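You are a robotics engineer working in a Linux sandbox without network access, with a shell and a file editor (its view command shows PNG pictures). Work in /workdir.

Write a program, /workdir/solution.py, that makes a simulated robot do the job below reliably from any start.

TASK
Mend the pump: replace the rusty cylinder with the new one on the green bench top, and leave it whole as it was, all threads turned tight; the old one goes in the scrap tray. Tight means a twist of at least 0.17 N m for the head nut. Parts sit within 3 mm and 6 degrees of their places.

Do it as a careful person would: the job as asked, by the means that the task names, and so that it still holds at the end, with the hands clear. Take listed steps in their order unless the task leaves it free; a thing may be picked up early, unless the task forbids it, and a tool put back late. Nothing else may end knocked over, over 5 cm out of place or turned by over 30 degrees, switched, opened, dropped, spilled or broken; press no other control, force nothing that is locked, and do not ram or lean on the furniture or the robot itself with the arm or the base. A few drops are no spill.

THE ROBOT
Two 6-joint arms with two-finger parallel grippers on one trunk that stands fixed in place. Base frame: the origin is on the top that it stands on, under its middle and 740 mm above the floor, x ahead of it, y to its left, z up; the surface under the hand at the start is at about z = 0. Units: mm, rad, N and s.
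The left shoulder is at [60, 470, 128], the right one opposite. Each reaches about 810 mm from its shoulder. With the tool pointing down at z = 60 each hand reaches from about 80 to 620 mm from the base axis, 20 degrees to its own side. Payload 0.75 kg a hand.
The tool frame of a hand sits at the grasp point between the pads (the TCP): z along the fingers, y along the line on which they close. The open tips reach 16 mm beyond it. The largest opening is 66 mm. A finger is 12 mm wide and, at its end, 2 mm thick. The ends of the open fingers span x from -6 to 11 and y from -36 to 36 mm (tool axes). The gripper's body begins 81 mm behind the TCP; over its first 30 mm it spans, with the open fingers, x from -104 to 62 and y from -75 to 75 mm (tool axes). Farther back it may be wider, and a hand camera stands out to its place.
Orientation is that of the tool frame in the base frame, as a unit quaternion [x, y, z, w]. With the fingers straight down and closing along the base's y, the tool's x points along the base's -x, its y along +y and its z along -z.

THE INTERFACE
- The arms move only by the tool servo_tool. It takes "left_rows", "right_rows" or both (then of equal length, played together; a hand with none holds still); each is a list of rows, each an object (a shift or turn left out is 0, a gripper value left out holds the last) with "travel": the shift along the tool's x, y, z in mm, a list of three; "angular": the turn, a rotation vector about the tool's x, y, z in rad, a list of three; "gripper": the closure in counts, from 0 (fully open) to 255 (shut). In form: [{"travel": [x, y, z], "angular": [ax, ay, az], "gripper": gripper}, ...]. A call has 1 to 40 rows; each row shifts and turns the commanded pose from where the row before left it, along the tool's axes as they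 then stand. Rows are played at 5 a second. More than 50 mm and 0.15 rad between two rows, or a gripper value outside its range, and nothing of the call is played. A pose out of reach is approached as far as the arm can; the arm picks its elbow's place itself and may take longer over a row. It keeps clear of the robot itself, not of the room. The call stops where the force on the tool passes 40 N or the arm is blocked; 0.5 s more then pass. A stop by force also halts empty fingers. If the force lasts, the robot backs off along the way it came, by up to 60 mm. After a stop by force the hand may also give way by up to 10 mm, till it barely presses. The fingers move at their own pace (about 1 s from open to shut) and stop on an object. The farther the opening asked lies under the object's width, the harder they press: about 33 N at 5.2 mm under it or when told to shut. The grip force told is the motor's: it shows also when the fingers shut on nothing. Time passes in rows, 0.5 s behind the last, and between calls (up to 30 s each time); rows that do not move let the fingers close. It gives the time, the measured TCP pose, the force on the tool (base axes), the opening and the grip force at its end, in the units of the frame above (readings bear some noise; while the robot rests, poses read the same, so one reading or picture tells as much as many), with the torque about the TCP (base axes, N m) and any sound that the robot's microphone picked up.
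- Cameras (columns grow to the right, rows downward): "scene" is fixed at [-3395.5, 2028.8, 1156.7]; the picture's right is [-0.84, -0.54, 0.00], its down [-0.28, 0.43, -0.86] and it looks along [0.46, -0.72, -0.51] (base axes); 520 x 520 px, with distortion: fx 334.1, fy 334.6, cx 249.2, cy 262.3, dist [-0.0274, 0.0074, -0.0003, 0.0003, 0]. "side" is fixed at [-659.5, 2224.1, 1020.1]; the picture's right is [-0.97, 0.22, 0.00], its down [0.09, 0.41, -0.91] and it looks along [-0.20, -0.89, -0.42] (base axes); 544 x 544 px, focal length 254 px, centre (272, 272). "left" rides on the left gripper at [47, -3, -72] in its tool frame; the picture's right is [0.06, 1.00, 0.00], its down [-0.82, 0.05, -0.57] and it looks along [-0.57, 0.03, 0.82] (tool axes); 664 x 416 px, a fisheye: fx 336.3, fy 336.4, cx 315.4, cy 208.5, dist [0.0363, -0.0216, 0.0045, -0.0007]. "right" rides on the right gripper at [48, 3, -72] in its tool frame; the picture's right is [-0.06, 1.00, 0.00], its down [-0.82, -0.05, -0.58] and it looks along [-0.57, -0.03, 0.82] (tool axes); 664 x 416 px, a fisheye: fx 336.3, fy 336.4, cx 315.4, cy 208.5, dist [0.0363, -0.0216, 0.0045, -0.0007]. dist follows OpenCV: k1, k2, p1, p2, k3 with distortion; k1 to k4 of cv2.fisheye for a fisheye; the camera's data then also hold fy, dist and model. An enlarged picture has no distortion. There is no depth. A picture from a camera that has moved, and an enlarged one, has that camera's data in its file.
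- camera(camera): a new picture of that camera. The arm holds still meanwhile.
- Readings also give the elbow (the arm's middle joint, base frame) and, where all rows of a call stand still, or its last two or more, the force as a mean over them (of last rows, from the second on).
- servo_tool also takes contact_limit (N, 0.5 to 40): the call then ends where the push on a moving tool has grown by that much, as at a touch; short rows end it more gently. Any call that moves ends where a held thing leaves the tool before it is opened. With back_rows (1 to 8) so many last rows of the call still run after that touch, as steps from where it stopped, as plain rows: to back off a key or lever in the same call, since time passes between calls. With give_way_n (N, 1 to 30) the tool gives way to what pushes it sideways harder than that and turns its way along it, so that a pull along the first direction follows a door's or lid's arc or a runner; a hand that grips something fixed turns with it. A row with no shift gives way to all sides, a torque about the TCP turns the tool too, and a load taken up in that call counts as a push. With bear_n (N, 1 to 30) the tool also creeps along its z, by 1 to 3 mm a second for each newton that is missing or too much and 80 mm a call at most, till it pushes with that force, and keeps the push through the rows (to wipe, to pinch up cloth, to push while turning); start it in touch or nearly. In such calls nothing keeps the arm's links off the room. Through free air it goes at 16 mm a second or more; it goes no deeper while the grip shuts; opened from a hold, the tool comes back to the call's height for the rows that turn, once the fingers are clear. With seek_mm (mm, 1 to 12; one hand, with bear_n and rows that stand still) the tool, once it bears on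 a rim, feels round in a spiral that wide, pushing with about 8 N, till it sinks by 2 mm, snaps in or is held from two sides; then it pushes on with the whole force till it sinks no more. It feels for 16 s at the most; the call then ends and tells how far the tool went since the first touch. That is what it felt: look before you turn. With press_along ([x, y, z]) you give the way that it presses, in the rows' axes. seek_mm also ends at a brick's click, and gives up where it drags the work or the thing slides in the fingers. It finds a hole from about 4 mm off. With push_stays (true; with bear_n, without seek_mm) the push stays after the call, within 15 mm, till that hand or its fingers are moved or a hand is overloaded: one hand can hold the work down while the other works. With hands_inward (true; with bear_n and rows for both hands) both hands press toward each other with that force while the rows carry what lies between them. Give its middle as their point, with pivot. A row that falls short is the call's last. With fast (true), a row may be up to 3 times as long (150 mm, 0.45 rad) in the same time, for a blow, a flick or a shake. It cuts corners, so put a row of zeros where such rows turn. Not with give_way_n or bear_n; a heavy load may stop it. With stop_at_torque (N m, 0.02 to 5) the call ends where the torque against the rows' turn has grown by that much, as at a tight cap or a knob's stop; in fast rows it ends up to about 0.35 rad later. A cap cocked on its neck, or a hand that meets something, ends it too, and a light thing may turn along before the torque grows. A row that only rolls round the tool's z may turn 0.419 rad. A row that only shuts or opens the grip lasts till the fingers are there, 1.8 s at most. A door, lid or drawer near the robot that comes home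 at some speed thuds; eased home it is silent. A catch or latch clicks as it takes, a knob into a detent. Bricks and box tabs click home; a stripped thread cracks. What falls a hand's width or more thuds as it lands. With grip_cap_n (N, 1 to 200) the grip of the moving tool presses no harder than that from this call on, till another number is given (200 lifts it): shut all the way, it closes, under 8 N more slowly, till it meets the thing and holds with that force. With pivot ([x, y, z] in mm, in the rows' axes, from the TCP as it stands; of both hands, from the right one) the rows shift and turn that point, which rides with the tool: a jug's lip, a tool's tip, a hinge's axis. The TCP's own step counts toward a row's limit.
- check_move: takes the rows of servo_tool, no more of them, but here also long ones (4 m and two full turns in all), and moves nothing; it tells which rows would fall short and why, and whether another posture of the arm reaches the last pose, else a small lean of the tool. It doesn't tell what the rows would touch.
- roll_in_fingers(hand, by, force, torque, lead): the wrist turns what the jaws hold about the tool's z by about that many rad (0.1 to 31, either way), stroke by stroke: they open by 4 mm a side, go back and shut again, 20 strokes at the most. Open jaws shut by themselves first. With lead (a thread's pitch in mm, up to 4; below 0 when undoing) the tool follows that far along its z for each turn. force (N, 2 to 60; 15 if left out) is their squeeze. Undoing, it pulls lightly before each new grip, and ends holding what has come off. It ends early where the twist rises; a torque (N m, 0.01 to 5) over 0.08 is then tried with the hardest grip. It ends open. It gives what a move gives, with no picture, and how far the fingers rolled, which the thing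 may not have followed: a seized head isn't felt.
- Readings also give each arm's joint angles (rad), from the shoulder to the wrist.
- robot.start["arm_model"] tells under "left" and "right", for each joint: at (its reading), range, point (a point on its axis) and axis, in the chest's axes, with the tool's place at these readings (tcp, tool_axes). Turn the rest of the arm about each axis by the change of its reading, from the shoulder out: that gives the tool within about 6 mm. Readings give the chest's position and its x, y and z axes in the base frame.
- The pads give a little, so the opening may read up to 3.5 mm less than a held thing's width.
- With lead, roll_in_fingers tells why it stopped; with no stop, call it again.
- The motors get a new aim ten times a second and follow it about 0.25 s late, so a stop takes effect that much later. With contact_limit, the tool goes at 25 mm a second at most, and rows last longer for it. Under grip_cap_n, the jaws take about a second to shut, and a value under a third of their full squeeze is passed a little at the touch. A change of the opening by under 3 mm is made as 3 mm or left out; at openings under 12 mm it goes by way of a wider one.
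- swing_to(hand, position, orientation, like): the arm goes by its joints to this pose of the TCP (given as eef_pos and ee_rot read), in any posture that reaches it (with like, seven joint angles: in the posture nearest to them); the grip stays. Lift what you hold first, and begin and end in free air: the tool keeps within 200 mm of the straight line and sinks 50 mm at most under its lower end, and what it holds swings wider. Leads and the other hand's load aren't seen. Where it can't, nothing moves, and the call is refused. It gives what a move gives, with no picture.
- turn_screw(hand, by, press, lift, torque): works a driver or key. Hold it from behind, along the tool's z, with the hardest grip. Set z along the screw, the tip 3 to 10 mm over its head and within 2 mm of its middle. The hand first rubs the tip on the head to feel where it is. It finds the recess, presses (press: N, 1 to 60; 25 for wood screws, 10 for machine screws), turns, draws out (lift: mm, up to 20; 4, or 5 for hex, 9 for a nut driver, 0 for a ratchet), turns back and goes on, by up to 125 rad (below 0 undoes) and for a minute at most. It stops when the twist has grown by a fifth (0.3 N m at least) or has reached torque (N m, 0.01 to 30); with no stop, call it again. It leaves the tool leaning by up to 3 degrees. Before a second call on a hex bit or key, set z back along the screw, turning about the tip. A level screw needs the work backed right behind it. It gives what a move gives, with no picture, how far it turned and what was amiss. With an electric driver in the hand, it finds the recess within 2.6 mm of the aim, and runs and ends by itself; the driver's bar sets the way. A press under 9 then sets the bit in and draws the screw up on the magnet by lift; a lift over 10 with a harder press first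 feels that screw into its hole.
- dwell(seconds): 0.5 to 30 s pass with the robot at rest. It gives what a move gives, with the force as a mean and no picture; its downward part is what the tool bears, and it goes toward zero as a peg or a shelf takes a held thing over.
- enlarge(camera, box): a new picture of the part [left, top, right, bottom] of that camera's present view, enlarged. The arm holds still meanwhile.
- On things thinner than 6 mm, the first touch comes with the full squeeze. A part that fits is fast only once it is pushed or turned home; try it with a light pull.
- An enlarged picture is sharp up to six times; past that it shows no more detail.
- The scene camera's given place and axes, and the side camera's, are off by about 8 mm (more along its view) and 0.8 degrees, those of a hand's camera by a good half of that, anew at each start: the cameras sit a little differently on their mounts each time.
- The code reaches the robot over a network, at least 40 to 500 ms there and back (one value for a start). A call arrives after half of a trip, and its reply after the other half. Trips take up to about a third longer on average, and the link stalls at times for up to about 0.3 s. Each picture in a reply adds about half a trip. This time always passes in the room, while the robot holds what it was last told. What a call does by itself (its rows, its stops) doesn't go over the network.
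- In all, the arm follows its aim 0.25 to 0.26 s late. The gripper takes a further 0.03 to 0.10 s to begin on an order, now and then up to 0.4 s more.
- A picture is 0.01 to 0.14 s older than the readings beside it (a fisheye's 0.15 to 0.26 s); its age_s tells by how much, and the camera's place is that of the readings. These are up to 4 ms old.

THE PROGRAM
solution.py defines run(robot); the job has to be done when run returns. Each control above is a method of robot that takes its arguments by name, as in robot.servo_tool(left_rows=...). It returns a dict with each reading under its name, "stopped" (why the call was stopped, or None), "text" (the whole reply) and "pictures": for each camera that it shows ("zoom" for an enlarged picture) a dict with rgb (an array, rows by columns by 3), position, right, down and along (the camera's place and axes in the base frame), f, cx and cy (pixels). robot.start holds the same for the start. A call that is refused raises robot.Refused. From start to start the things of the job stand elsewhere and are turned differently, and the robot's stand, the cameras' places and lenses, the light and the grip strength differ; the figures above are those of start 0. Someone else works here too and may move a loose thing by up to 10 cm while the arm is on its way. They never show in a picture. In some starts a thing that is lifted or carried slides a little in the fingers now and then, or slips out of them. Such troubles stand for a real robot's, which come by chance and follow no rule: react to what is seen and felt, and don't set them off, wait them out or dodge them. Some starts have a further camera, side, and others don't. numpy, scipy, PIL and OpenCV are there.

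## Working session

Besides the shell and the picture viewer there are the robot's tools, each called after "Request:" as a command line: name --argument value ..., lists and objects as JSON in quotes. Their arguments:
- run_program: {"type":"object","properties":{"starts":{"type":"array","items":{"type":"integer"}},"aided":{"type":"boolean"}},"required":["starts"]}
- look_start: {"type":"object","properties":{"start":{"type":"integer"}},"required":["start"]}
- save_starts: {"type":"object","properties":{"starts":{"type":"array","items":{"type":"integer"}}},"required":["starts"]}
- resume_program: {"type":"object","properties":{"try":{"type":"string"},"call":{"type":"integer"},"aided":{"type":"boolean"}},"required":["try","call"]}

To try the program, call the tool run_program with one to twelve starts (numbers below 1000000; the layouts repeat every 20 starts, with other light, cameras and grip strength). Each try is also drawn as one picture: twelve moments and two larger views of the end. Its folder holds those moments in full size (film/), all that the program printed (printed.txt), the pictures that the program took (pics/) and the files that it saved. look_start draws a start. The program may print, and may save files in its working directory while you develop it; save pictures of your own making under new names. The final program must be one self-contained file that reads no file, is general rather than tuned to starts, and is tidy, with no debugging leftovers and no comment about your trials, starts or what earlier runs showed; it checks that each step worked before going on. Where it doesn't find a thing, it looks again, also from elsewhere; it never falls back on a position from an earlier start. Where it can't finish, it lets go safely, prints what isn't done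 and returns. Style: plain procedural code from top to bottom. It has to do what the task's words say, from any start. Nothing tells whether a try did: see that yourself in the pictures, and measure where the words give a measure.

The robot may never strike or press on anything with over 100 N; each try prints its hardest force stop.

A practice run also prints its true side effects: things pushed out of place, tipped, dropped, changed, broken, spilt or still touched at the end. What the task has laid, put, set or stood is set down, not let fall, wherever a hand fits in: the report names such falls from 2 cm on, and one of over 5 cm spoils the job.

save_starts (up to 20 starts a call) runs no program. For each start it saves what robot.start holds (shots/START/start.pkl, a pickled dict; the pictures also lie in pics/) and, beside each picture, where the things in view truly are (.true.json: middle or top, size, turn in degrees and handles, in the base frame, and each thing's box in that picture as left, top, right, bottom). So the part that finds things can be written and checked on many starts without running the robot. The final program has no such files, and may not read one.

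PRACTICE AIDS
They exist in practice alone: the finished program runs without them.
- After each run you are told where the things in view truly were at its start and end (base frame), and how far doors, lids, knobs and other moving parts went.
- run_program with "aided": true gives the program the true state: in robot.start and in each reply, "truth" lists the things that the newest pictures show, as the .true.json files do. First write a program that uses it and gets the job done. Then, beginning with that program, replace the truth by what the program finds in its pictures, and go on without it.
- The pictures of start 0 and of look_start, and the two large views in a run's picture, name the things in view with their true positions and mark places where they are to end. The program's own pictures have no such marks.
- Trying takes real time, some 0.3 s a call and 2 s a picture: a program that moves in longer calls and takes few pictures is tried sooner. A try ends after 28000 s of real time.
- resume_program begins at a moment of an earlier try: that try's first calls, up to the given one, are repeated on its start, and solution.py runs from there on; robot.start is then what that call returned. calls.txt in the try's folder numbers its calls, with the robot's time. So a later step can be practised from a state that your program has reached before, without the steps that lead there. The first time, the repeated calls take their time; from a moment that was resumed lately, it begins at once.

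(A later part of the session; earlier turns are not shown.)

```bash
cd /workdir; grep -vE "truth|locate" runs/084_start628/dev.txt | tail -80; ls runs/084_start628; cat runs/084_start628/printed.txt | tail -20
```

```text
[4 p1]    find pump right 0.85 632
[21 p9]    find pump left 0.73 548
[36 p16] origin [175  30   0] [175.03  30.23]
[36 p16]   standing tray 0.69 1136 [126. 220.  12.] 1
[36 p16]   standing cylinder 0.79 533 [  31. -243.   26.] 0
[36 p16] CHECKPOINT take_stock
[44 p18] close in pipe [ 0.7 -0.5  1.5] [ 0.2 -0.2 -0.1]
[45 p18] grab pipe 8.6
[48 p19]    grip right 0.84 62 pipe [-0.  -0.2 -0.1] [-0.1 -1.3 -0.1] at [  0.5  -1.8 258.4] 1.3
[51 p20]    grip right 0.93 71 pipe [-0.   0.1 -0.6] [0.3 1.3 0.2] at [  0.2 -94.2 226. ] 1.0
[53 p20]    press [ 0.1 -0.7  0.7] [-0.  -0.1  0. ] F [0.4, 6.0, 7.8] slack [-1  2  5  3 -8  1] open 8.6
[57 p21]    spot right 0.93 67 pipe [-0.5 -0.  -0.6] [ 0.  0. -0.] at [ -0.3 -95.3 209.1]
[57 p21] CHECKPOINT park_pipe
[68 p23] close in nut [-0.5  1.9 -0.2] [0.2 0.2 0.1]
[82 p24]    spot left 0.98 55 nut [ 0.1  0.2 -0.1] [ 0. -0. -0.] at [-38.9  95.2 190.2]
[84 p24] grab nut 23.0
[85 p24]   pull [-0.1 -1.2  6.3] [-0.2 -0.  -0. ] F [0.7, -7.1, 2.8] slack [-1 -1  5  0  0  0] open 23.0
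[88 p25]    grip left 0.96 54 nut [ 0.2 -0.  -0.4] [-0.1 -0.1 -0. ] at [-38.8  94.2 208.9] 0.6
[90 p26]    grip left 0.95 53 nut [-0.1 -0.   0.2] [-0.   0.2 -0. ] at [152.7  68.   34.7] 1.0
[92 p26]    press [-0.5 -0.8  1.9] [-0.2 -0.1 -0.2] F [-2.7, 4.3, 2.6] slack [-1  8  2 -1 -5  4] open 23.0
[96 p27]    spot left 0.98 55 nut [-1.   0.3  1.8] [-0. -0.  0.] at [153.9  68.7   3.7]
[105 p29] close in nut [0.3 0.2 0.5] [-0.2 -0.   0.1]
[119 p30]    spot left 1.00 56 nut [ 0.1 -0.2  0.3] [ 0. -0. -0.] at [ 39.1  94.8 190.6]
[122 p30] grab nut 23.0
[123 p30]   pull [ 0.5 -1.1  6.6] [-0.3 -0.1  0. ] F [1.5, -3.5, 1.7] slack [ 0 -1  6  0  0  0] open 23.0
[126 p31]    grip left 1.00 56 nut [0.  0.  0.1] [-0.1 -0.  -0. ] at [ 38.2  94.8 207.6] 0.1
[128 p32]    grip left 1.00 56 nut [ 0.1 -0.  -0.3] [ 0.1 -0.   0. ] at [214.3  84.8  33.9] 0.7
[130 p32]    press [-0.9 -1.1  1.3] [-0.  -0.1 -0.3] F [-1.3, 1.8, 5.4] slack [-4  5  3  2 -6  0] open 23.0
[134 p33]    spot left 1.00 56 nut [-0.2  0.2  1. ] [-0.  0. -0.] at [213.9  83.5   2.3]
[144 p35] close in gasket [0.2 1.1 0.2] [ 0.1 -0.1  0.1]
[145 p35] grab gasket 57.9
[148 p36]    grip left 0.89 149 gasket [-0.4  0.  -0. ] [-0.1  0.  -0.2] at [  0.9  95.8 203.3] 0.5
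[149 p36] SETBACK strip_head the gasket slipped out of the fingers
[149 p36] CHECKPOINT call149
[164 p40]   guess gasket 4 0.71 0.51 [-177.  164.    4.] 1
[164 p40] closely gasket 0 0.71 0.49 [-176.  163.    5.] 0
[164 p40]    found left 
[165 p41]    grip left 0.84 142 cover [-0.1  0.1  5.6] [-0.1 -0.1  0.1] at [ 55.8  27.3 197.1] 23.0
[165 p41] Traceback (most recent call last):
  File "solution.py", line 2192, in run
    persist(steps[0], arms)
    ~~~~~~~^^^^^^^^^^^^^^^^
  File "solution.py", line 2134, in persist
    recover(arms)
    ~~~~~~~^^^^^^
  File "solution.py", line 2117, in recover
    lay_down(arm)
    ~~~~~~~~^^^^^
  File "solution.py", line 2077, in lay_down
    raise Trouble(f"there is no free place for the {load['kind']}")
<run_path>.Trouble: there is no free place for the cover

[167 p42]    grip left 0.88 148 cover [ 0.1 -0.1 -0.1] [0.2 0.1 0. ] at [ 61.  313.3 296.5] 1.3
[170 p43]    grip left 0.88 148 cover [-0.  0.  0.] [-0.1  0.  -0. ] at [109.9 383.5  30.5] 0.3
[172 p43]    press [0.  0.1 0.1] [-0.1  0.1  0. ] F [-2.6, 2.7, 11.0] slack [  3   6   3  -3 -11   5] open 55.7
[176 p44]    spot left 0.89 147 cover [-0.1 -0.7  0.7] [ 0.   0.1 -0.1] at [109.5 384.7  -3.2]
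calls.txt
ck_call149.pkl
ck_park_pipe.pkl
ck_take_stock.pkl
dev.txt
film
film.png
log.pkl
pics
printed.txt
solution.py
Setback: the gasket slipped out of the fingers.
Stopped: there is no free place for the cover. Not done: strip head, scrap cylinder, fit cylinder, build head, fit nuts, fit pipe.
```

```bash
cd /workdir; wc -l src/*.py; cat src/g_handle.py
```

```text
    86 src/a_geom.py
   257 src/b_shapes.py
   193 src/c_vision.py
   232 src/d_arm.py
   140 src/e_look.py
   231 src/f_survey.py
   197 src/f_tfind.py
   393 src/g_handle.py
   473 src/h_steps.py
   135 src/y_dev.py
  2337 total
# ---------------------------------------------------------------- handling parts

PAD_X = 3.5


def pinch(shape, lean=0):
    """The tool's usual pose on a part, in the part's axes; a nut lies on the axis of the wrist."""
    return hand_at((0, 0, shape["pinch"]), 0, lean) @ pose_of((0 if shape["kind"] == "nut" else -PAD_X, 0, -TIP))


def ajar(width):
    return min(width + 14, 66)


def backed(tool, distance):
    return tool @ pose_of((0, 0, -distance))


def retreat(arm, tool, distance):
    """A pose backed along the tool, but raised instead as far as that would lead into the wall or the unknown."""
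    poses = np.array([shifted(backed(tool, distance - rise), z=rise) for rise in np.linspace(0, distance, 9)])
    balls = balls_of(arm)
    free = (free_at(arm, carry(poses, balls[:, :3])) - balls[:, 3]).min(1)
    return [*poses[free > min(free[-1], 0)], poses[-1]][0]


def with_load(arm, pose):
    return pose @ inv(arm["grip"])


def unsettle(arm):
    arm["aim doubt"] = np.maximum(arm["aim doubt"], 0.008)


def approach(arm, shape, hold):
    """The way from where the hand is to a hold on a part."""
    tool = shape["pose"] @ hold
    return [*route(arm, tool_pose(arm), retreat(arm, tool, 80), hand_balls(66)), tool]


def close_in(arm, shape, hold, width):
    """Bring the open fingers round a part, looking on the way whether it is still there."""
    stand_by(arm["other"])
    for distance, pace in ((80, 35), (28, 14)):
        travel(arm, retreat(arm, shape["pose"] @ hold, distance), pace, ajar(width))
        look(arm) if shape["state"] == "fixed" else confirm(arm, shape)
    target = shape["pose"] @ hold
    move(arm, backed(target, 24), backed(target, 4), pace=8)
    settle(arm, backed(target, 4))
    move(arm, target, pace=3, free=target[2, 3] > 50)
    say("close in", shape["kind"], mm(gap(target, tool_pose(arm))))  # DEV


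def grab(arm, shape, hold, width):
    """Shut the fingers on a part, and see that they stop at its width."""
    set_fingers(arm, 0)
    say("grab", shape["kind"], arm["opening"])  # DEV
    if abs(arm["opening"] - width) > (1.3 if shape["kind"] == "gasket" else 2.8):
        set_fingers(arm, ajar(width))
        lose(shape)
        raise Setback(f"the {shape['kind']} is not gripped")
    grip = inv(tool_pose(arm)) @ shape["pose"]
    grip[1, 3] -= (grip @ hold @ (PAD_X, 0, TIP, 1))[1]
    arm["load"], arm["grip"], arm["held at"], shape["state"] = shape, grip, arm["opening"], "held"
    unsettle(arm)


def lift_off(arm):
    """Raise the held part straight up until it is clear of the studs or the bench."""
    tool, bottom = tool_pose(arm), lowest(arm["load"], tool_pose(arm) @ arm["grip"])
    move(arm, shifted(tool, z=6), pace=2.5)
    if bottom > CYLINDER_Z - 10:
        move(arm, shifted(tool, z=max(STUD_TOP + 12 - bottom, 12)), pace=6)
    else:
        rise = 26 if room_for(arm, balls_of(arm), [shifted(tool, z=26)])[0] > 3 else 6
        above = shifted(tool, z=rise)
        move(arm, above, retreat(arm, above, 30 - rise + 100 * (1 + tool[2, 2])), pace=6)
    check_grip(arm)


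def pick_up(arm, shape, hold, width=None):
    close_in(arm, shape, hold, width or shape["width"])
    grab(arm, shape, hold, width or shape["width"])
    lift_off(arm)


def press_to(arm, pose, beyond, pace=2.5):
    """Lower the load to a pose and aim a little beyond; gives by how much it stays short."""
    target = with_load(arm, pose)
    move(arm, shifted(target, z=-beyond), pace=pace, free=False)
    say("   press", mm(gap(target, tool_pose(arm))), slack(arm))  # DEV
    return (tool_pose(arm) @ arm["grip"])[2, 3] - pose[2, 3]


def tips_clear(arm, pose):
    """A pose for the load, raised by as much as the fingers would reach below the load."""
    tips = headroom(hand_balls(arm["opening"]), with_load(arm, pose))
    return shifted(pose, z=max(lowest(arm["load"], pose) - tips, 0))


def let_go(arm):
    """Stop pressing and open the fingers."""
    move(arm, tool_pose(arm), free=False)
    load, arm["load"] = arm["load"], None
    load["pose"], load["state"] = tool_pose(arm) @ arm["grip"], "loose"
    set_fingers(arm, arm["opening"] + 16)
    unsettle(arm)


def draw_back(arm, distance=70):
    move(arm, backed(tool_pose(arm), 30), backed(tool_pose(arm), distance), pace=12)


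def free_places(arm, shape, hold, lying=np.eye(4), user=None):
    """Poses on the bench for a part that is to lie so, the best first: near, with room, and in the user's reach."""
    lying = shifted(lying, *-middle_of(shape, lying)[:2], -lowest(shape, lying))
    radius = norm(carry(lying, shape["corners"])[:, :2], axis=1).max()
    places = arm["bench"]["places"]
    distance, room = from_shoulder(user or arm, places), room_at(arm, places + (0, 0, 5)) - radius
    forearm = places - outwards(user or arm, places) * np.linspace(0.15, 1 - 170 / distance, 10)[..., None]
    good = (np.abs(distance - 390) < 170) & (room > 6) & (free_at(arm, forearm).min(0) > 30)
    places, room, distance = places[good], room[good], distance[good]
    start = shape["pose"] @ hold
    below = np.min([gap_to(other, np.linspace(start[:3, 3] * (1, 1, 0), places, 6) + (0, 0, 3)).min(0)
                    for other in present(arm["scene"], shape, arm["scene"]["body"])], 0)
    costs = norm((places - start[:3, 3])[:, :2], axis=1) + 0.7 * (radius + 15 - below).clip(0)
    costs += (arm["bench"]["edge"] + 170 - places[:, 0]).clip(0) + 2 * (distance - 480).clip(0)
    for other in arm["scene"].values():
        if other["state"] == "lost" and "trail" in other:
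            costs += 4 * (radius + 100 - norm(places[:, None] - other["trail"], axis=2).min(1)).clip(0)
    options = []
    for turn in ROUND[::2]:
        poses = np.tile(turn @ lying, (len(places), 1, 1))
        poses[:, :3, 3] += places
        spare = spare_reach(arm, shifted(poses @ hold, z=50))
        least = np.min([room, spare, room_for(arm, hand_balls(66), poses @ hold, shape)], 0)
        swing = abs(heading(arm, poses[0] @ hold) - heading(arm, start)) if len(poses) else 0
        options += zip((costs + 0.4 * (35 - least).clip(0) ** 2 + 15 * swing)[least > 6], poses[least > 6])
    return [pose for _, pose in sorted(options, key=lambda option: option[0])]


def deliverable(arm, shape, hold, pose):
    """Whether the hand can carry a part from where it is to a pose."""
    start, end = backed(shape["pose"] @ hold, 30), pose @ hold
    if joints_for(arm, end, arm["zero"]) is None or room_for(arm, hand_balls(66), [backed(end, 70)], shape) < 0:
        return False
    way = route(arm, start, shifted(end, z=35), balls_with(shape, inv(hold), 66), shape)
    return reachable(arm, [*route(arm, tool_pose(arm), start, hand_balls(66)), *way, end, backed(end, 70), end])


def first_deliverable(arm, shape, hold, poses):
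    thinned = poses[:12] + poses[12:120:3] + poses[120::30]
    return next((pose for pose in thinned if deliverable(arm, shape, hold, pose)), None)


def set_down(arm, pose):
    """Lower the held part from above a pose until it rests there, and leave it."""
    load = arm["load"]
    check_grip(arm)
    release = tips_clear(arm, pose)
    move(arm, with_load(arm, shifted(release, z=7)), pace=6)
    for depth in (2, 5, 8, 12):
        if press_to(arm, release, depth) + depth > 1.5:
            break
    let_go(arm)
    load["pose"] = shifted(load["pose"], z=pose[2, 3] - release[2, 3])
    draw_back(arm)
    if load["tumbled"]:
        come_to_rest(load, np.pi if load["kind"] == "pipe" and lowest(load) > CYLINDER_Z else 0.3)
    confirm(arm, load)


def bring_over(arm, pose, height=35):
    travel(arm, with_load(arm, shifted(pose, z=height)), pace=25)


def put_on(arm, seat, entry, beyond=3, watch=None):
    """Lower the held part onto its seat; its origin is at the height entry when it meets what guides it.

    It passes the threads of the studs in short steps, and where it catches it is lifted and aimed a little aside.
    """
    load = arm["load"]
    for x, y in ((0, 0), (0, 0), (0.8, 0), (0, 0.8), (-0.8, 0), (0, -0.8)):
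        above = shifted(seat, x, y, entry - seat[2, 3])
        for height in (20, 5):
            move(arm, with_load(arm, shifted(above, z=height)), pace=6)
            check_grip(arm, watch and watch())
        settle(arm, with_load(arm, shifted(above, z=4)), 0.4)
        say("  above", mm(gap(with_load(arm, shifted(above, z=4)), tool_pose(arm))))  # DEV
        press_to(arm, shifted(above, z=-4), 1, pace=1.5)
        check_grip(arm, watch and watch())
        entered = load["pose"][2, 3] < entry - 1.5 and tilt_of(load["pose"]) < 0.04
        depths = (10, 16) if load["kind"] in ("plate", "gasket", "cover") else ()
        if entered and all(press_to(arm, shifted(above, z=-depth), 1) < 3.5 for depth in depths):
            home = tips_clear(arm, shifted(seat, x, y))
            if any(press_to(arm, home, push, pace=3) < 2.5 for push in (beyond, beyond + 5)):
                return
        move(arm, shifted(tool_pose(arm), z=max(entry + 8 - (tool_pose(arm) @ arm["grip"])[2, 3], 5)), pace=5)
    raise Setback(f"the {load['kind']} does not go on")


def leave_seated(arm):
    """Let go of a part on its seat, and look that it stays there."""
    load = arm["load"]
    let_go(arm)
    draw_back(arm)
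    load["pose"] = upright(load["seat"][:3, 3], yaw_of(load["pose"]))
    confirm(arm, load)
    truth(LAST[0], load)  # DEV
    if not seated(load):
        raise Setback(f"the {load['kind']} does not sit right")


def face(arm, shape):
    """Of an upright part's like poses take one in which the hand gets at it; gives whether there is one."""
    poses, hold, balls = shape["pose"] @ shape["twins"], pinch(shape), hand_balls(ajar(shape["width"]))
    rooms = np.min([room_for(arm, balls, backed(poses @ hold, distance), shape) for distance in (0, 25, 50)], 0)
    for index in np.argsort(-4 * shape["twins"][:, 0, 0] - rooms.clip(max=12)):
        if not shape["tumbled"] and rooms[index] > 2:
            if reachable(arm, approach(arm, {**shape, "pose": poses[index]}, hold)):
                shape["pose"] = poses[index]
                return True
    return False


# ---------------------------------------------------------------- parts that lie badly

LEANS = span(np.pi, np.pi / 24)[1:]


def holds_on(arm, shape):
    """The holds on a part that leave the hand room, in its axes: tool poses, widths, and what speaks against each."""
    spins = shape["twins"]
    if shape["kind"] == "pipe":
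        spins = np.array([pose_of(turn=(spin, 0, 0)) @ turn for spin in LEANS[::2] for turn in TWOFOLD])
    lines = [(spin, shape["width"], 0) for spin in spins]
    if "faces" in shape:
        at, width = shape["faces"]
        lines += [(pose_of((0, 0, at - shape["middle"]), (side * np.pi / 2, 0, 0)), width, 10) for side in (-1, 1)]
    if "ends" in shape:
        at, width = shape["ends"]
        lines += [(turn @ upright((at, 0, 0), side * np.pi / 2), width, 8) for turn in TWOFOLD for side in (-1, 1)]
    steps = grid(span(shape["corners"][:, 0].max() // 40 * 30, 30), 0, (-1, 2, 5, 8, 12), 0, LEANS, 0)
    ways = np.array([hand_at((x, 0, 0), 0, lean) @ pose_of((-PAD_X, 0, depth - TIP))
                     for x, _, depth, _, lean, _ in steps])
    alone, found = {**shape, "pose": np.eye(4)}, []
    for turn, width, dislike in lines:
        holds, balls = shifted(turn @ ways, z=shape["middle"]), hand_balls(ajar(width))
        tools = shape["pose"] @ holds
        good = (tools[:, 2, 2] < -0.45) & (np.abs(tools[:, 2, 1]) < 0.72) & (headroom(balls, tools) > -1)
        good[good] = gap_to(alone, carry(holds[good], hand_balls(width + 5)[:, :3])).min(1, initial=9) > 0
        if good.any():
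            tools = tools[good]
            room = np.min([room_for(arm, balls, backed(tools, distance), shape) for distance in (0, 25, 50)], 0)
            costs = dislike + 0.2 * np.abs(steps[good, 0]) - 0.8 * steps[good, 2] - room.clip(max=12)
            costs += 15 * np.abs(tools[:, 2, 1]) + 20 * (1 + tools[:, 2, 2])
            found += [(hold, width, cost) for hold, cost in zip(holds[good][room > 1], costs[room > 1])]
    return found


def set_right(arms, shape, up, places):
    """Take a part however it lies and set it down, with its axis up as near to plumb as a hand can turn it.

    The function places gives the poses to choose from for an arm, a hold and a way to lie. Gives whether it was done.
    """
    for arm in arms:
        stand_by(arm)
    found = holds_on(arms[0], shape)
    if not found:
        return False
    holds, widths, costs = map(np.array, zip(*found))
    tools = np.array([pose_of(turn=(roll, 0, 0)) @ hand_at((0, 0, 0), 0, lean)
                      for roll in (0, -0.75, 0.75) for lean in LEANS[(LEANS > -0.8) & (LEANS < 1.6)]])
    lying = tools @ inv(holds)[:, None]
    plumb = lying[..., 2, :3] @ up
    either = "reversible" in shape or not up[2]
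    room = np.array([headroom(hand_balls(ajar(width)), tools) - lowest(shape, poses)
                     for width, poses in zip(widths, lying)])
    costs = costs[:, None] + 70 * np.arccos((np.abs(plumb) if either else plumb).clip(-1, 1))
    costs += 40 * np.abs(tools[:, 2, 1]) + 20 * (1 + tools[:, 2, 2]) - room.clip(max=4) + DICE.uniform(0, 3, room.shape)
    gets_at, failed = {}, np.zeros((2, *room.shape))
    for hold, tool in np.argwhere(room > -0.5)[np.argsort(costs[room > -0.5])]:
        for index, arm in enumerate(arms):
            if failed[index, :, tool].sum() > 1 or failed[index, hold].sum() > 3 or failed.sum() > 40 or arm["load"]:
                continue
            if (index, hold) not in gets_at:
                gets_at[index, hold] = (joints_for(arm, shape["pose"] @ holds[hold], arm["zero"]) is not None
                                        and reachable(arm, approach(arm, shape, holds[hold])))
            if gets_at[index, hold]:
                place = first_deliverable(arm, shape, holds[hold], places(arm, holds[hold], lying[hold, tool]))
                failed[index, hold, tool] = 1
                if place is not None:
                    say("set right", shape["kind"], arm["name"], "width", widths[hold], "pick", np.degrees(tilt_of(shape["pose"] @ holds[hold])).round() - 180, "set", np.degrees(tilt_of(tools[tool])).round() - 180, "tilt", np.degrees(tilt_of(shape["pose"])).round(), "to", np.degrees(tilt_of(place)).round(), place[:3, 3].round(), "fails", failed.sum() - 1)  # DEV
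                    pick_up(arm, shape, holds[hold], widths[hold])
                    if shape["tumbled"] and place[2, 3] < CYLINDER_Z:
                        place = place @ holds[hold] @ arm["grip"]
                        place = shifted(place, z=-lowest(shape, place))
                    bring_over(arm, place)
                    set_down(arm, place)
                    stand_by(arm)
                    return True
    return False


def frame_of(shape):
    """Points on all edges of a thing."""
    return outline({**shape, "tumbled": True}, np.array([0, 0, 1e4]))[:, :3]


def ways_out(arm, shape):
    """Ways and lengths by which a part is free to slide to where a hand gets at it, the most open place first."""
    steps, options = np.arange(0, 81, 4), []
    for way in ROUND[::2, :3, 0]:
        room = room_at(arm, frame_of(shape) + steps[:, None, None] * way).min(1)
        free = steps[np.logical_and.accumulate(room > min(room[0], 2) - 1)][-1]
        for length in (free, free / 2) if free > 10 else ():
            moved = {**shape, "pose": shifted(shape["pose"], *way * length)}
            in_reach = any(220 < from_shoulder(either, middle_of(moved)) < 560 for either in (arm, arm["other"]))
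            if in_reach and middle_of(moved)[0] > arm["bench"]["edge"] + 30:
                options.append((len(holds_on(arm, moved)) / (length + 200), way, length))
    return [option[1:] for option in sorted(options, key=lambda option: -option[0]) if option[0] > 0]


def push_strokes(arm, shape, way, length):
    """First and last poses of strokes in which the fingertips push a part that far, the best first."""
    tip, balls, options = np.r_[middle_of(shape)[:2], max(lowest(shape), 0) + 3], hand_balls(6), []
    for lean in (0, 0.35, -0.35, 0.7, -0.7):
        for tool in ROUND[::2] @ hand_at((0, 0, 0), 0, lean) @ pose_of((-PAD_X, 0, -TIP)):
            poses = np.array([shifted(tool, *tip + way * step) for step in range(-150, 0, 2)])
            touch = (gap_to(shape, carry(poses, balls[:, :3])).min(1) < 0.5).argmax()
            stroke = np.linspace(shifted(poses[touch], *-7 * way), shifted(poses[touch], *length * way), 8)
            room = room_for(arm, balls, [*stroke, *shifted(stroke[::7], z=25), *shifted(stroke[::7], z=50)]).min()
            if touch and room > 2 and headroom(balls, stroke[0]) > 0:
                options.append((min(room, 15) - 20 * (1 + tool[2, 2]), stroke[::7]))
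    return [stroke for _, stroke in sorted(options, key=lambda option: -option[0])]


def push_out(arms, shape):
    """Push a part along the bench into the open; gives whether it was done."""
    shape["state"] = "lost"
    for way, length in ways_out(arms[0], shape):
        for start, end in push_strokes(arms[0], shape, way, length)[:12]:
            above = shifted(start, z=50)
            for arm in arms:
                if joints_for(arm, start, arm["zero"]) is not None and reachable(
                        arm, [*route(arm, tool_pose(arm), above, hand_balls(66)), start, end]):
                    say("push", shape["kind"], arm["name"], way, length, start[:3, 3], np.degrees(tilt_of(start)) - 180, np.degrees(yaw_of(start)))  # DEV
                    travel(arm, above, 35, 66)
                    look(arm)
                    set_fingers(arm, 6)
                    move(arm, shifted(start, z=6), pace=8)
                    move(arm, start, end, pace=4, free=False)
                    say("  pushed", mm(gap(end, tool_pose(arm))), slack(arm))  # DEV
                    move(arm, shifted(end, *-5 * way), shifted(end, *(0, 0, 50) - 5 * way), pace=8)
                    shape["pose"] = shifted(shape["pose"], *length * way)
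                    return True
    return False


def rearrange(user, shape):
    """Let either hand bring a part to a free place on the bench, and as near to upright as it can, for the user."""
    up = np.eye(3)[1 if shape["kind"] == "pipe" else 2]
    for next_user in (user, None) if shape["tumbled"] else (user,):
        if set_right((user, user["other"]), shape, up,
                     lambda arm, hold, lying: free_places(arm, shape, hold, lying, next_user)):
            return
    pushed = lowest(shape) < 12 and push_out((user, user["other"]), shape)
    lose(shape)
    raise Setback(f"the {shape['kind']} " + ("had to be pushed out" if pushed else "lies where no hand gets at it"))


def uncover(arm, shape):
    """Put aside what has fallen on a part or into the tray, the topmost first."""
    parts = [other for other in present(arm["scene"], shape) if "width" in other and other["state"] == "loose"]
    for other in sorted(parts, key=lambda other: -middle_of(other)[2]):
        touches = min(gap_to(shape, frame_of(other) - (0, 0, depth)).min() for depth in (0, 2, 4)) < -1
        if touches and (shape["kind"] == "tray" or middle_of(other)[2] > middle_of(shape)[2] + 2):
            uncover(arm, other)
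            rearrange(arm, other)


def make_ready(arm, shape):
    """See that a hand can take a part by its usual hold."""
    for _ in range(4):
        if shape["state"] == "fixed" or shape.get("screwed"):
            return
        uncover(arm, shape)
        if face(arm, shape):
            return
        rearrange(arm, shape)
    raise Setback(f"the {shape['kind']} does not come to lie right")
```

```bash
cd /workdir; cat src/h_steps.py
```

```text
# ---------------------------------------------------------------- nuts

STROKE = 3.8
SNUG, TIGHT = 0.08, 0.27


def rolls(angle):
    """Rows that turn the wrist alone, anticlockwise seen from above."""
    count = int(abs(angle) / 0.41) + 1
    return [{"angular": [0, 0, -angle / count]}] * count


def turn_wrist(arm, rows, **options):
    """Play rows that only roll and grip."""
    arm["aim"] = arm["aim"] - np.eye(6)[5] * sum(row["angular"][2] for row in rows if "angular" in row)
    send(arm, rows, **options)


def rolls_to(arm, yaw):
    return rolls(yaw - heading(arm, tool_pose(arm)))


def first_yaw(arm):
    """Where an undoing stroke begins; the strokes keep the hand's bracket away from the trunk."""
    return -STROKE / 2 - 0.37 * arm["side"]


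def on_stud(arm, nut, height):
    """A nut's pose so high over its seat, turned so that the camera sees the pump."""
    return upright(nut["seat"][:3, 3] + (0, 0, height), -arm["side"] * np.pi / 2)


def centre_on(arm, nut):
    """Set the open fingers round a nut, and look that it stands on its stud."""
    target = nut["pose"] @ pinch(nut)
    turn_wrist(arm, rolls_to(arm, heading(arm, target)))
    move(arm, target, pace=5)
    if not spot([look(arm)], arm["scene"], nut, 0.72):
        lose(nut)
        raise Setback("a nut does not stand on its stud")
    truth(LAST[0], nut)  # DEV
    settle(arm, target)


def unscrew(arm, nut):
    """Turn a nut off its stud, and end holding it above."""
    nut["pose"], nut["state"] = upright(nut["pose"][:3, 3], first_yaw(arm)), "fixed"
    close_in(arm, nut, pinch(nut), nut["width"])
    nut["state"], loose = "loose", counts(nut["width"] + 10)
    for strokes in (11, 3, 3):
        for _ in range(strokes):
            turn_wrist(arm, [{"gripper": 255}, *rolls(STROKE), {}, {"gripper": loose}, *rolls(-STROKE)])
        nut["pose"] = on_stud(arm, nut, THREAD)
        centre_on(arm, nut)
        grab(arm, nut, pinch(nut), nut["width"])
        held = tool_pose(arm)
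        for pull in (5, 8):
            move(arm, shifted(held, z=pull), pace=2, free=False)
            say("  pull", mm(gap(held, tool_pose(arm))), slack(arm))  # DEV
            if tool_pose(arm)[2, 3] > held[2, 3] + pull / 2:
                nut["screwed"] = False
                lift_off(arm)
                return
        move(arm, held, pace=2, free=False)
        let_go(arm)
        move(arm, on_stud(arm, nut, THREAD / 2) @ pinch(nut), pace=5)
        turn_wrist(arm, rolls_to(arm, first_yaw(arm)))
    raise Setback("a nut does not come off")


def start_nut(arm, nut):
    """Set the held nut on its stud and run it down to about a turn above its seat."""
    bring_over(arm, on_stud(arm, nut, STUD_TOP - NUT_Z), 20)
    put_on(arm, on_stud(arm, nut, THREAD), STUD_TOP, 1)
    let_go(arm)
    nut["screwed"], nut["twists"], loose = True, [], counts(nut["width"] + 10)
    for stroke in range(10):
        if stroke % 3 == 0:
            nut["pose"] = on_stud(arm, nut, THREAD - PITCH * (stroke + 0.5) * STROKE / (2 * np.pi))
            centre_on(arm, nut)
        if stroke < 9:
            turn_wrist(arm, [*rolls_to(arm, first_yaw(arm) + STROKE), {"gripper": 255}])
            turn_wrist(arm, [*rolls(-STROKE), {}, {"gripper": loose}], stop_at_torque=0.2)


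def twist(arm):
    """The torque with which the work resists a clockwise turn of the wrist."""
    name, reply = arm["name"], arm["reply"]
    return -Rotation.from_quat(reply[name + "_ee_rot"]).as_matrix()[:, 2] @ reply[name + "_ft_torque"]


def drawn_down(arm, nut):
    """Look from two sides whether a nut is down on the cover."""
    pictures, nut["pose"] = [], on_stud(arm, nut, 0)
    draw_back(arm, 45)
    for yaw in (0.9, 2.2):
        turn_wrist(arm, [*rolls_to(arm, -arm["side"] * yaw), {}, {}])
        pictures.append(look(arm))
    return spot(pictures, arm["scene"], nut) and seated(nut)


def tighten(arm, nut, goal):
    """Turn a nut on in small steps until the twist is so much over that of free running, and look that it is down."""
    twists, rise, snug = nut["twists"], 0, bool(nut["twists"])
    for _ in range(5):
        turn_wrist(arm, rolls_to(arm, first_yaw(arm) + STROKE))
        set_fingers(arm, 0)
        while rise < goal and heading(arm, tool_pose(arm)) > first_yaw(arm):
            turn_wrist(arm, rolls(-0.07 if snug or rise > 0.16 else -0.15 if rise > 0.07 else -0.3))
            twists.append(twist(arm))
            rise = np.mean(twists[-2:]) - min(np.median(twists[:9]), 0.1)
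        say("tighten", np.round(twists, 2), arm["opening"])  # DEV
        set_fingers(arm, nut["width"] + 16)
        if rise >= goal:
            break
    if rise < goal or not drawn_down(arm, nut):
        nut["pose"] = on_stud(arm, nut, 0)
        raise Setback("a nut does not draw down")
    nut["state"] = "fixed"


# ---------------------------------------------------------------- the steps

PIPE_LEAN = 0.25


def fetch(arm, shape):
    """Pick a part up by its usual hold."""
    make_ready(arm, shape)
    if shape.get("screwed"):
        unscrew(arm, shape)
    else:
        pick_up(arm, shape, pinch(shape))


def on_pump(shape):
    return shape["state"] != "riding" and carry(shape["pose"], shape["corners"])[:, 2].max() > CYLINDER_Z + 5


def put_aside(arm, shape):
    if shape.get("screwed"):
        shape["pose"] = on_stud(arm, shape, 0)
    make_ready(arm, shape)
    if on_pump(shape):
        place = first_deliverable(arm, shape, pinch(shape), free_places(arm, shape, pinch(shape)))
        if place is None:
            raise Trouble(f"there is no free place for the {shape['kind']}")
        fetch(arm, shape)
        bring_over(arm, place)
        set_down(arm, place)


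def pipe_rests(side, lying):
    """The poses of the pipe with its bar across the nuts of a head."""
    return [shifted(turn @ lying, *((0, side * HEAD_Y, NUT_Z + NUT_H + 5) - (turn @ lying)[:3, 3])) for turn in TWOFOLD]


def park_pipe(near, far):
    """Pull the pipe out of both ports, or take it from where it has fallen, and hang it on the good head's nuts."""
    pipe, side = far["scene"]["pipe"], far["side"]
    rest = pipe_rests(side, np.eye(4))[0]
    for _ in range(4):
        miss = np.abs(pipe["pose"][:3, 3] - rest[:3, 3])
        if not pipe["tumbled"] and (miss < (20, 10, 4)).all() and abs(pipe["pose"][1, 0]) < 0.3:
            return
        if seated(pipe):
            pipe["pose"] = upright(pipe["pose"][:3, 3], -side * np.pi / 2)
            pick_up(far, pipe, pinch(pipe, PIPE_LEAN))
            move(far, shifted(tool_pose(far), y=side * 50, z=10))
            bring_over(far, rest, 12)
            set_down(far, rest)
        elif not set_right((far, near), pipe, np.eye(3)[2], lambda arm, hold, lying: pipe_rests(side, lying)):
            rearrange(far, pipe)
    raise Setback("the pipe does not come to hang")


def strip_head(near, far):
    """Put the parts above the rusty cylinder on the bench."""
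    scene, side = near["scene"], near["side"]
    nuts = [("nut", side, end) for end in (-1, 1)]
    for name in nuts + [(kind, side) for kind in ("cover", "gasket", "valve", "plate")]:
        if on_pump(scene[name]):
            put_aside(near, scene[name])


def scrap_cylinder(near, far):
    """Take the rusty cylinder off its piston and stand it in the tray."""
    old, tray = near["scene"]["cylinder", near["side"]], near["scene"]["tray"]
    if (np.abs(carry(inv(tray["pose"]), middle_of(old))) < (35, 25, 36)).all():
        return
    uncover(near, tray)
    make_ready(near, old)
    poses = upright((*tray["pose"][:2, 3], 4)) @ ROUND
    rooms = room_for(near, hand_balls(66), poses @ pinch(old), old)
    order = np.argsort([abs(heading(near, pose)) - room for pose, room in zip(poses, rooms.clip(max=20))])
    place = first_deliverable(near, old, pinch(old), list(poses[order]))
    if place is None:
        raise Trouble("the tray is out of reach")
    fetch(near, old)
    bring_over(near, place, 90)
    confirm(near, tray)
    set_down(near, upright((*tray["pose"][:2, 3], 4), yaw_of(place)))


def cylinder_way(arm, seat):
    """A cylinder comes down beside the studs and passes between them, with the fingers above their tops."""
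    beside = shifted(seat, y=arm["side"] * 75)
    return [shifted(beside, z=STUD_TOP + 20 - CYLINDER_Z), shifted(beside, z=68), shifted(seat, z=68)]


def plan_cylinder(arms, new):
    """Choose the hand, its lean and its yaws with which the new cylinder gets from the bench onto the piston."""
    options = []
    for arm in () if new["tumbled"] else arms:
        for lean in (0, 0.2, 0.35, 0.5, 0.6):
            hold = pinch(new, lean)
            seat = upright(new["seat"][:3, 3], -arm["side"] * 0.6 * (lean > 0))
            way = [pose @ hold for pose in (*cylinder_way(arm, seat), seat)]
            if any(joints_for(arm, pose, arm["joints"]) is None for pose in way):
                continue
            poses = upright(new["pose"][:3, 3]) @ ROUND
            rooms = room_for(arm, hand_balls(66), poses @ hold, new)
            for index in np.argsort([5 * abs(heading(arm, pose) + arm["side"]) for pose in poses] - rooms.clip(max=35)):
                start = shifted(poses[index] @ hold, z=30)
                if rooms[index] > 0 and joints_for(arm, start, arm["joints"]) is not None and reachable(arm, [
                        *approach(arm, {**new, "pose": poses[index]}, hold),
                        *route(arm, start, way[0], balls_with(new, inv(hold), 66), new), *way[1:]]):
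                    merit = min(rooms[index], 20) - 30 * lean + 5 * (arm is arms[0])
                    options.append((merit, arm, hold, poses[index], seat))
                    say("  option", arm["name"], lean, round(rooms[index]), round(np.degrees(yaw_of(poses[index]))))  # DEV
                    break
    return max(options, key=lambda option: option[0])[1:] if options else None


def fit_cylinder(near, far):
    """Bring the new cylinder onto the piston."""
    new = near["scene"]["new"]
    if seated(new):
        return
    uncover(near, new)
    plan = plan_cylinder((near, far), new)
    if plan is None:
        rearrange(near, new)
        raise Setback("the new cylinder had to be stood elsewhere")
    arm, hold, new["pose"], seat = plan
    pick_up(arm, new, hold)
    first, *way = cylinder_way(arm, seat)
    bring_over(arm, first, 0)
    for pose in way:
        check_grip(arm)
        move(arm, with_load(arm, pose), pace=12)
    put_on(arm, seat, PISTON_TOP - 1)
    leave_seated(arm)
    move(arm, shifted(tool_pose(arm), y=arm["side"] * 50, z=60))


def build_head(near, far):
    """Put the valve plate, the valve, the gasket and the cover back; the last two then serve as landmarks."""
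    entries = {"plate": STUD_TOP - 1, "valve": PLATE_Z + 4, "gasket": STUD_TOP - 1, "cover": STUD_TOP - 5}
    for kind, entry in entries.items():
        shape = near["scene"][kind, near["side"]]
        if shape["state"] != "riding" and not seated(shape):
            fetch(near, shape)
            bring_over(near, upright((*shape["seat"][:2, 3], entry)), 20)
            put_on(near, shape["seat"], entry)
            leave_seated(near)
        if kind == "plate":
            near["scene"]["valve", near["side"]]["seat"] = upright((*shape["pose"][:2, 3], PLATE_Z))
        if kind in ("cover", "gasket") and shape["state"] == "loose":
            within_play = norm((shape["pose"] - shape["seat"])[:2, 3]) < 1.5
            shape.update(state="fixed", pose=shape["pose" if within_play else "seat"])


def fit_nuts(near, far):
    """Bring both nuts down on the cover before either is made tight."""
    for end, goal in ((-1, SNUG), (1, TIGHT), (-1, TIGHT)):
        nut = near["scene"]["nut", near["side"], end]
        reached = nut.get("reached", 0)
        if reached < goal:
            nut["reached"] = 0
            if reached:
                close_in(near, nut, pinch(nut), nut["width"])
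            else:
                fetch(near, nut)
                start_nut(near, nut)
            tighten(near, nut, goal)
            nut["reached"] = goal


def watch_pipe(arm):
    """Two pictures of the ports from either side of the pump."""
    side, pictures = arm["side"], []
    views = [hand_at((-90, side * 200, 300), -side * 1.15, 0.55), hand_at((110, side * 200, 300), -side * 2.1, 0.5)]
    for view in sorted(views, key=lambda view: norm(gap(tool_pose(arm), view)[:3])):
        if norm(gap(tool_pose(arm), view)[:3]) > 20:
            move(arm, *between(arm, tool_pose(arm), view), pace=45)
        pictures.append(look(arm))
    return pictures


def fit_pipe(near, far):
    """One hand brings the pipe over the ports while the other watches its legs."""
    scene, side = far["scene"], far["side"]
    pipe = scene["pipe"]
    ports = np.array([scene["gasket", end]["pose"][:2, 3] for end in (side, -side)])
    seat = upright((*ports.mean(0), PIPE_Z), np.arctan2(*(ports[1] - ports[0])[::-1]))
    if seated(pipe):
        return
    park_pipe(near, far)
    pipe["pose"] = max(pipe["pose"] @ TWOFOLD, key=lambda pose: pose[0, 0])
    pick_up(far, pipe, pinch(pipe, PIPE_LEAN))
    high = shifted(seat, z=STUD_TOP + 22 + LEG - PIPE_Z)
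    bring_over(far, shifted(high, y=side * 50), 0)
    move(far, with_load(far, high))
    put_on(far, seat, PORT_TOP + LEG, 12, lambda: watch_pipe(near))
    let_go(far)
    draw_back(far)
    pipe["pose"] = seat
    if not (spot(watch_pipe(near), scene, pipe) and seated(pipe)):
        lose(pipe)
        raise Setback("the pipe does not sit right")


# ---------------------------------------------------------------- the job

def withdraw(arm):
    """Take a hand out of whatever it was at."""
    tool = tool_pose(arm)
    if tool[2, 3] < 280 and min(room_for(arm, balls_of(arm), [tool]), headroom(balls_of(arm), tool)) < 20:
        if arm["load"]:
            lift_off(arm)
        else:
            set_fingers(arm, min(arm["opening"] + 14, 66))
            follow(arm, joint_path(arm, [retreat(arm, tool, 50)], 12) or [arm["joints"]] * 2)
    stand_by(arm)


def lay_down(arm):
    """Put down what a hand holds, as level as it can be without a new grip."""
    load, hold = arm["load"], inv(arm["grip"])
    check_grip(arm)
    if load["kind"] == "pipe" and not load["tumbled"]:
        places = pipe_rests(-rusty_side(arm["scene"]), np.eye(4))
    else:
        places = free_places(arm, load, hold, hand_at((0, 0, 0)) @ arm["grip"] if load["tumbled"] else np.eye(4))
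    place = first_deliverable(arm, load, hold, places)
    if place is None:
        raise Trouble(f"there is no free place for the {load['kind']}")
    bring_over(arm, place)
    set_down(arm, place)


def find_again(arms, shape):
    """Search for a lost thing; a gasket or a valve may be hidden by the part that fell with it."""
    scene, point = arms[0]["scene"], middle_of(shape)
    mate = scene.get(({"gasket": "cover", "valve": "plate"}.get(shape["kind"]), arms[0]["side"]))
    if shape["kind"] == "valve":
        with_mate = in_pocket(look_around(arms, middle_of(shape, mate["pose"]), (230, 300), 3), scene, shape, mate)
    else:
        with_mate = shape["kind"] == "gasket" and seated(mate)
    if with_mate:
        shape.update(pose=mate["pose"], state="loose", tumbled=mate["tumbled"])
    elif not hunt(arms, shape, point):
        covered = mate and (shape["kind"] == "gasket" or mate["tumbled"])
        if covered:
            point = middle_of(mate)
            rearrange(arms[0], mate)
        if not (covered and hunt(arms, shape, point)):
            hunt_everywhere(arms, shape)
    together = mate and norm(middle_of(shape) - middle_of(shape, mate["pose"])) < 2
    if together and not (shape["tumbled"] or mate["tumbled"]):
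        stack(*((shape, mate) if shape["kind"] == "gasket" else (mate, shape)))
    if shape["kind"] == "nut":
        shape["screwed"] = on_pump(shape) and not shape["tumbled"] and norm((shape["pose"] - shape["seat"])[:2, 3]) < 4


def recover(arms):
    """Get both hands clear, put what they hold where nothing lost may lie, and find all that is lost."""
    things = sorted(arms[0]["scene"].values(), key=lambda shape: shape["kind"] in ("gasket", "valve"))
    for arm in arms:
        withdraw(arm)
    for arm in arms:
        if arm["load"]:
            for shape in things:
                if shape["state"] == "lost":
                    hunt(arms, shape, middle_of(shape))
            stand_by(arm["other"])
            lay_down(arm)
    for shape in things:
        if shape["state"] == "lost":
            find_again(arms, shape)
    for arm in arms:
        stand_by(arm)


def persist(step, arms):
    """Do a step, and after each setback take it up again from how things then are.

    The step is given the arm near the rusty head and then the far one.
    """
    arms = sorted(arms, key=lambda arm: arm["side"] != rusty_side(arm["scene"]))
    for attempt in range(15):
        try:
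            if attempt:
                recover(arms)
            return step(*arms)
        except Setback as setback:
            print(f"Setback: {setback}.")
            say("SETBACK", step.__name__, setback)  # DEV
            checkpoint(f"call{DEV['calls']}", arms)  # DEV
    raise Trouble("there were too many setbacks")


def take_stock(*arms):
    """Find the pump, its rusty head, the tray and the new cylinder."""
    scene, views = arms[0]["scene"], []
    for arm in arms:
        stand_by(arm)
    for arm in arms:
        views.append(survey(arm))
        map_bench(arm, views[-1], [scene["body"]])
    set_origin(arms[0])  # DEV
    old = scene["cylinder", max((-1, 1), key=lambda side: rustiness(scene, views[0] + views[1], side))]
    old["warm"] = True
    for name, shape in (("tray", tray_shape(np.eye(4))), ("new", {**cylinder_shape(old["seat"]), "mirrors": True})):
        scene[name], shape["state"] = shape, "lost"
        if not any(see_standing(scene, pictures, shape) for pictures in (views[0] + views[1], *views)):
            hunt_everywhere(arms, shape)
        map_bench(arms[0], [], [shape])


def new_arms(robot):
    scene = whole_pump()
    bench = {"bare": np.zeros(CELLS.shape[:2], bool), "free": np.zeros(CELLS.shape[:2]), "wall": np.inf}
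    arms = [new_arm(robot, name, scene, bench) for name in ("left", "right")]
    arms[0]["other"], arms[1]["other"] = arms[::-1]
    DEV["arms"] = arms  # DEV
    return arms


def clear_hand(arm):
    """Take a hand away from the work; what it still holds goes to a free place, or else down until it touches."""
    for attempt in range(3):
        try:
            withdraw(arm)
            if arm["load"] and attempt == 0:
                lay_down(arm)
            elif arm["load"]:
                rows = rows_through(arm, joint_path(arm, [shifted(tool_pose(arm), z=-300)], 10) or [])
                note_readings(arm, arm["robot"].servo_tool(**{arm["name"] + "_rows": rows[:40]}, contact_limit=12))
                arm["aim"] = arm["joints"]
                let_go(arm)
            return withdraw(arm)
        except Exception as error:
            print(f"The {arm['name']} hand is not yet clear: {error}.")


def run(robot):
    arms = new_arms(robot)
    steps = [take_stock, park_pipe, strip_head, scrap_cylinder, fit_cylinder, build_head, fit_nuts, fit_pipe]
    try:
        while steps:
            persist(steps[0], arms)
            checkpoint(steps[0].__name__, arms)  # DEV
            del steps[0]
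        print("The pump is mended.")
    except Exception as error:
        say(traceback.format_exc())  # DEV
        print(f"Stopped: {error}. Not done: " + ", ".join(step.__name__.replace("_", " ") for step in steps) + ".")
    for arm in arms:
        clear_hand(arm)
```

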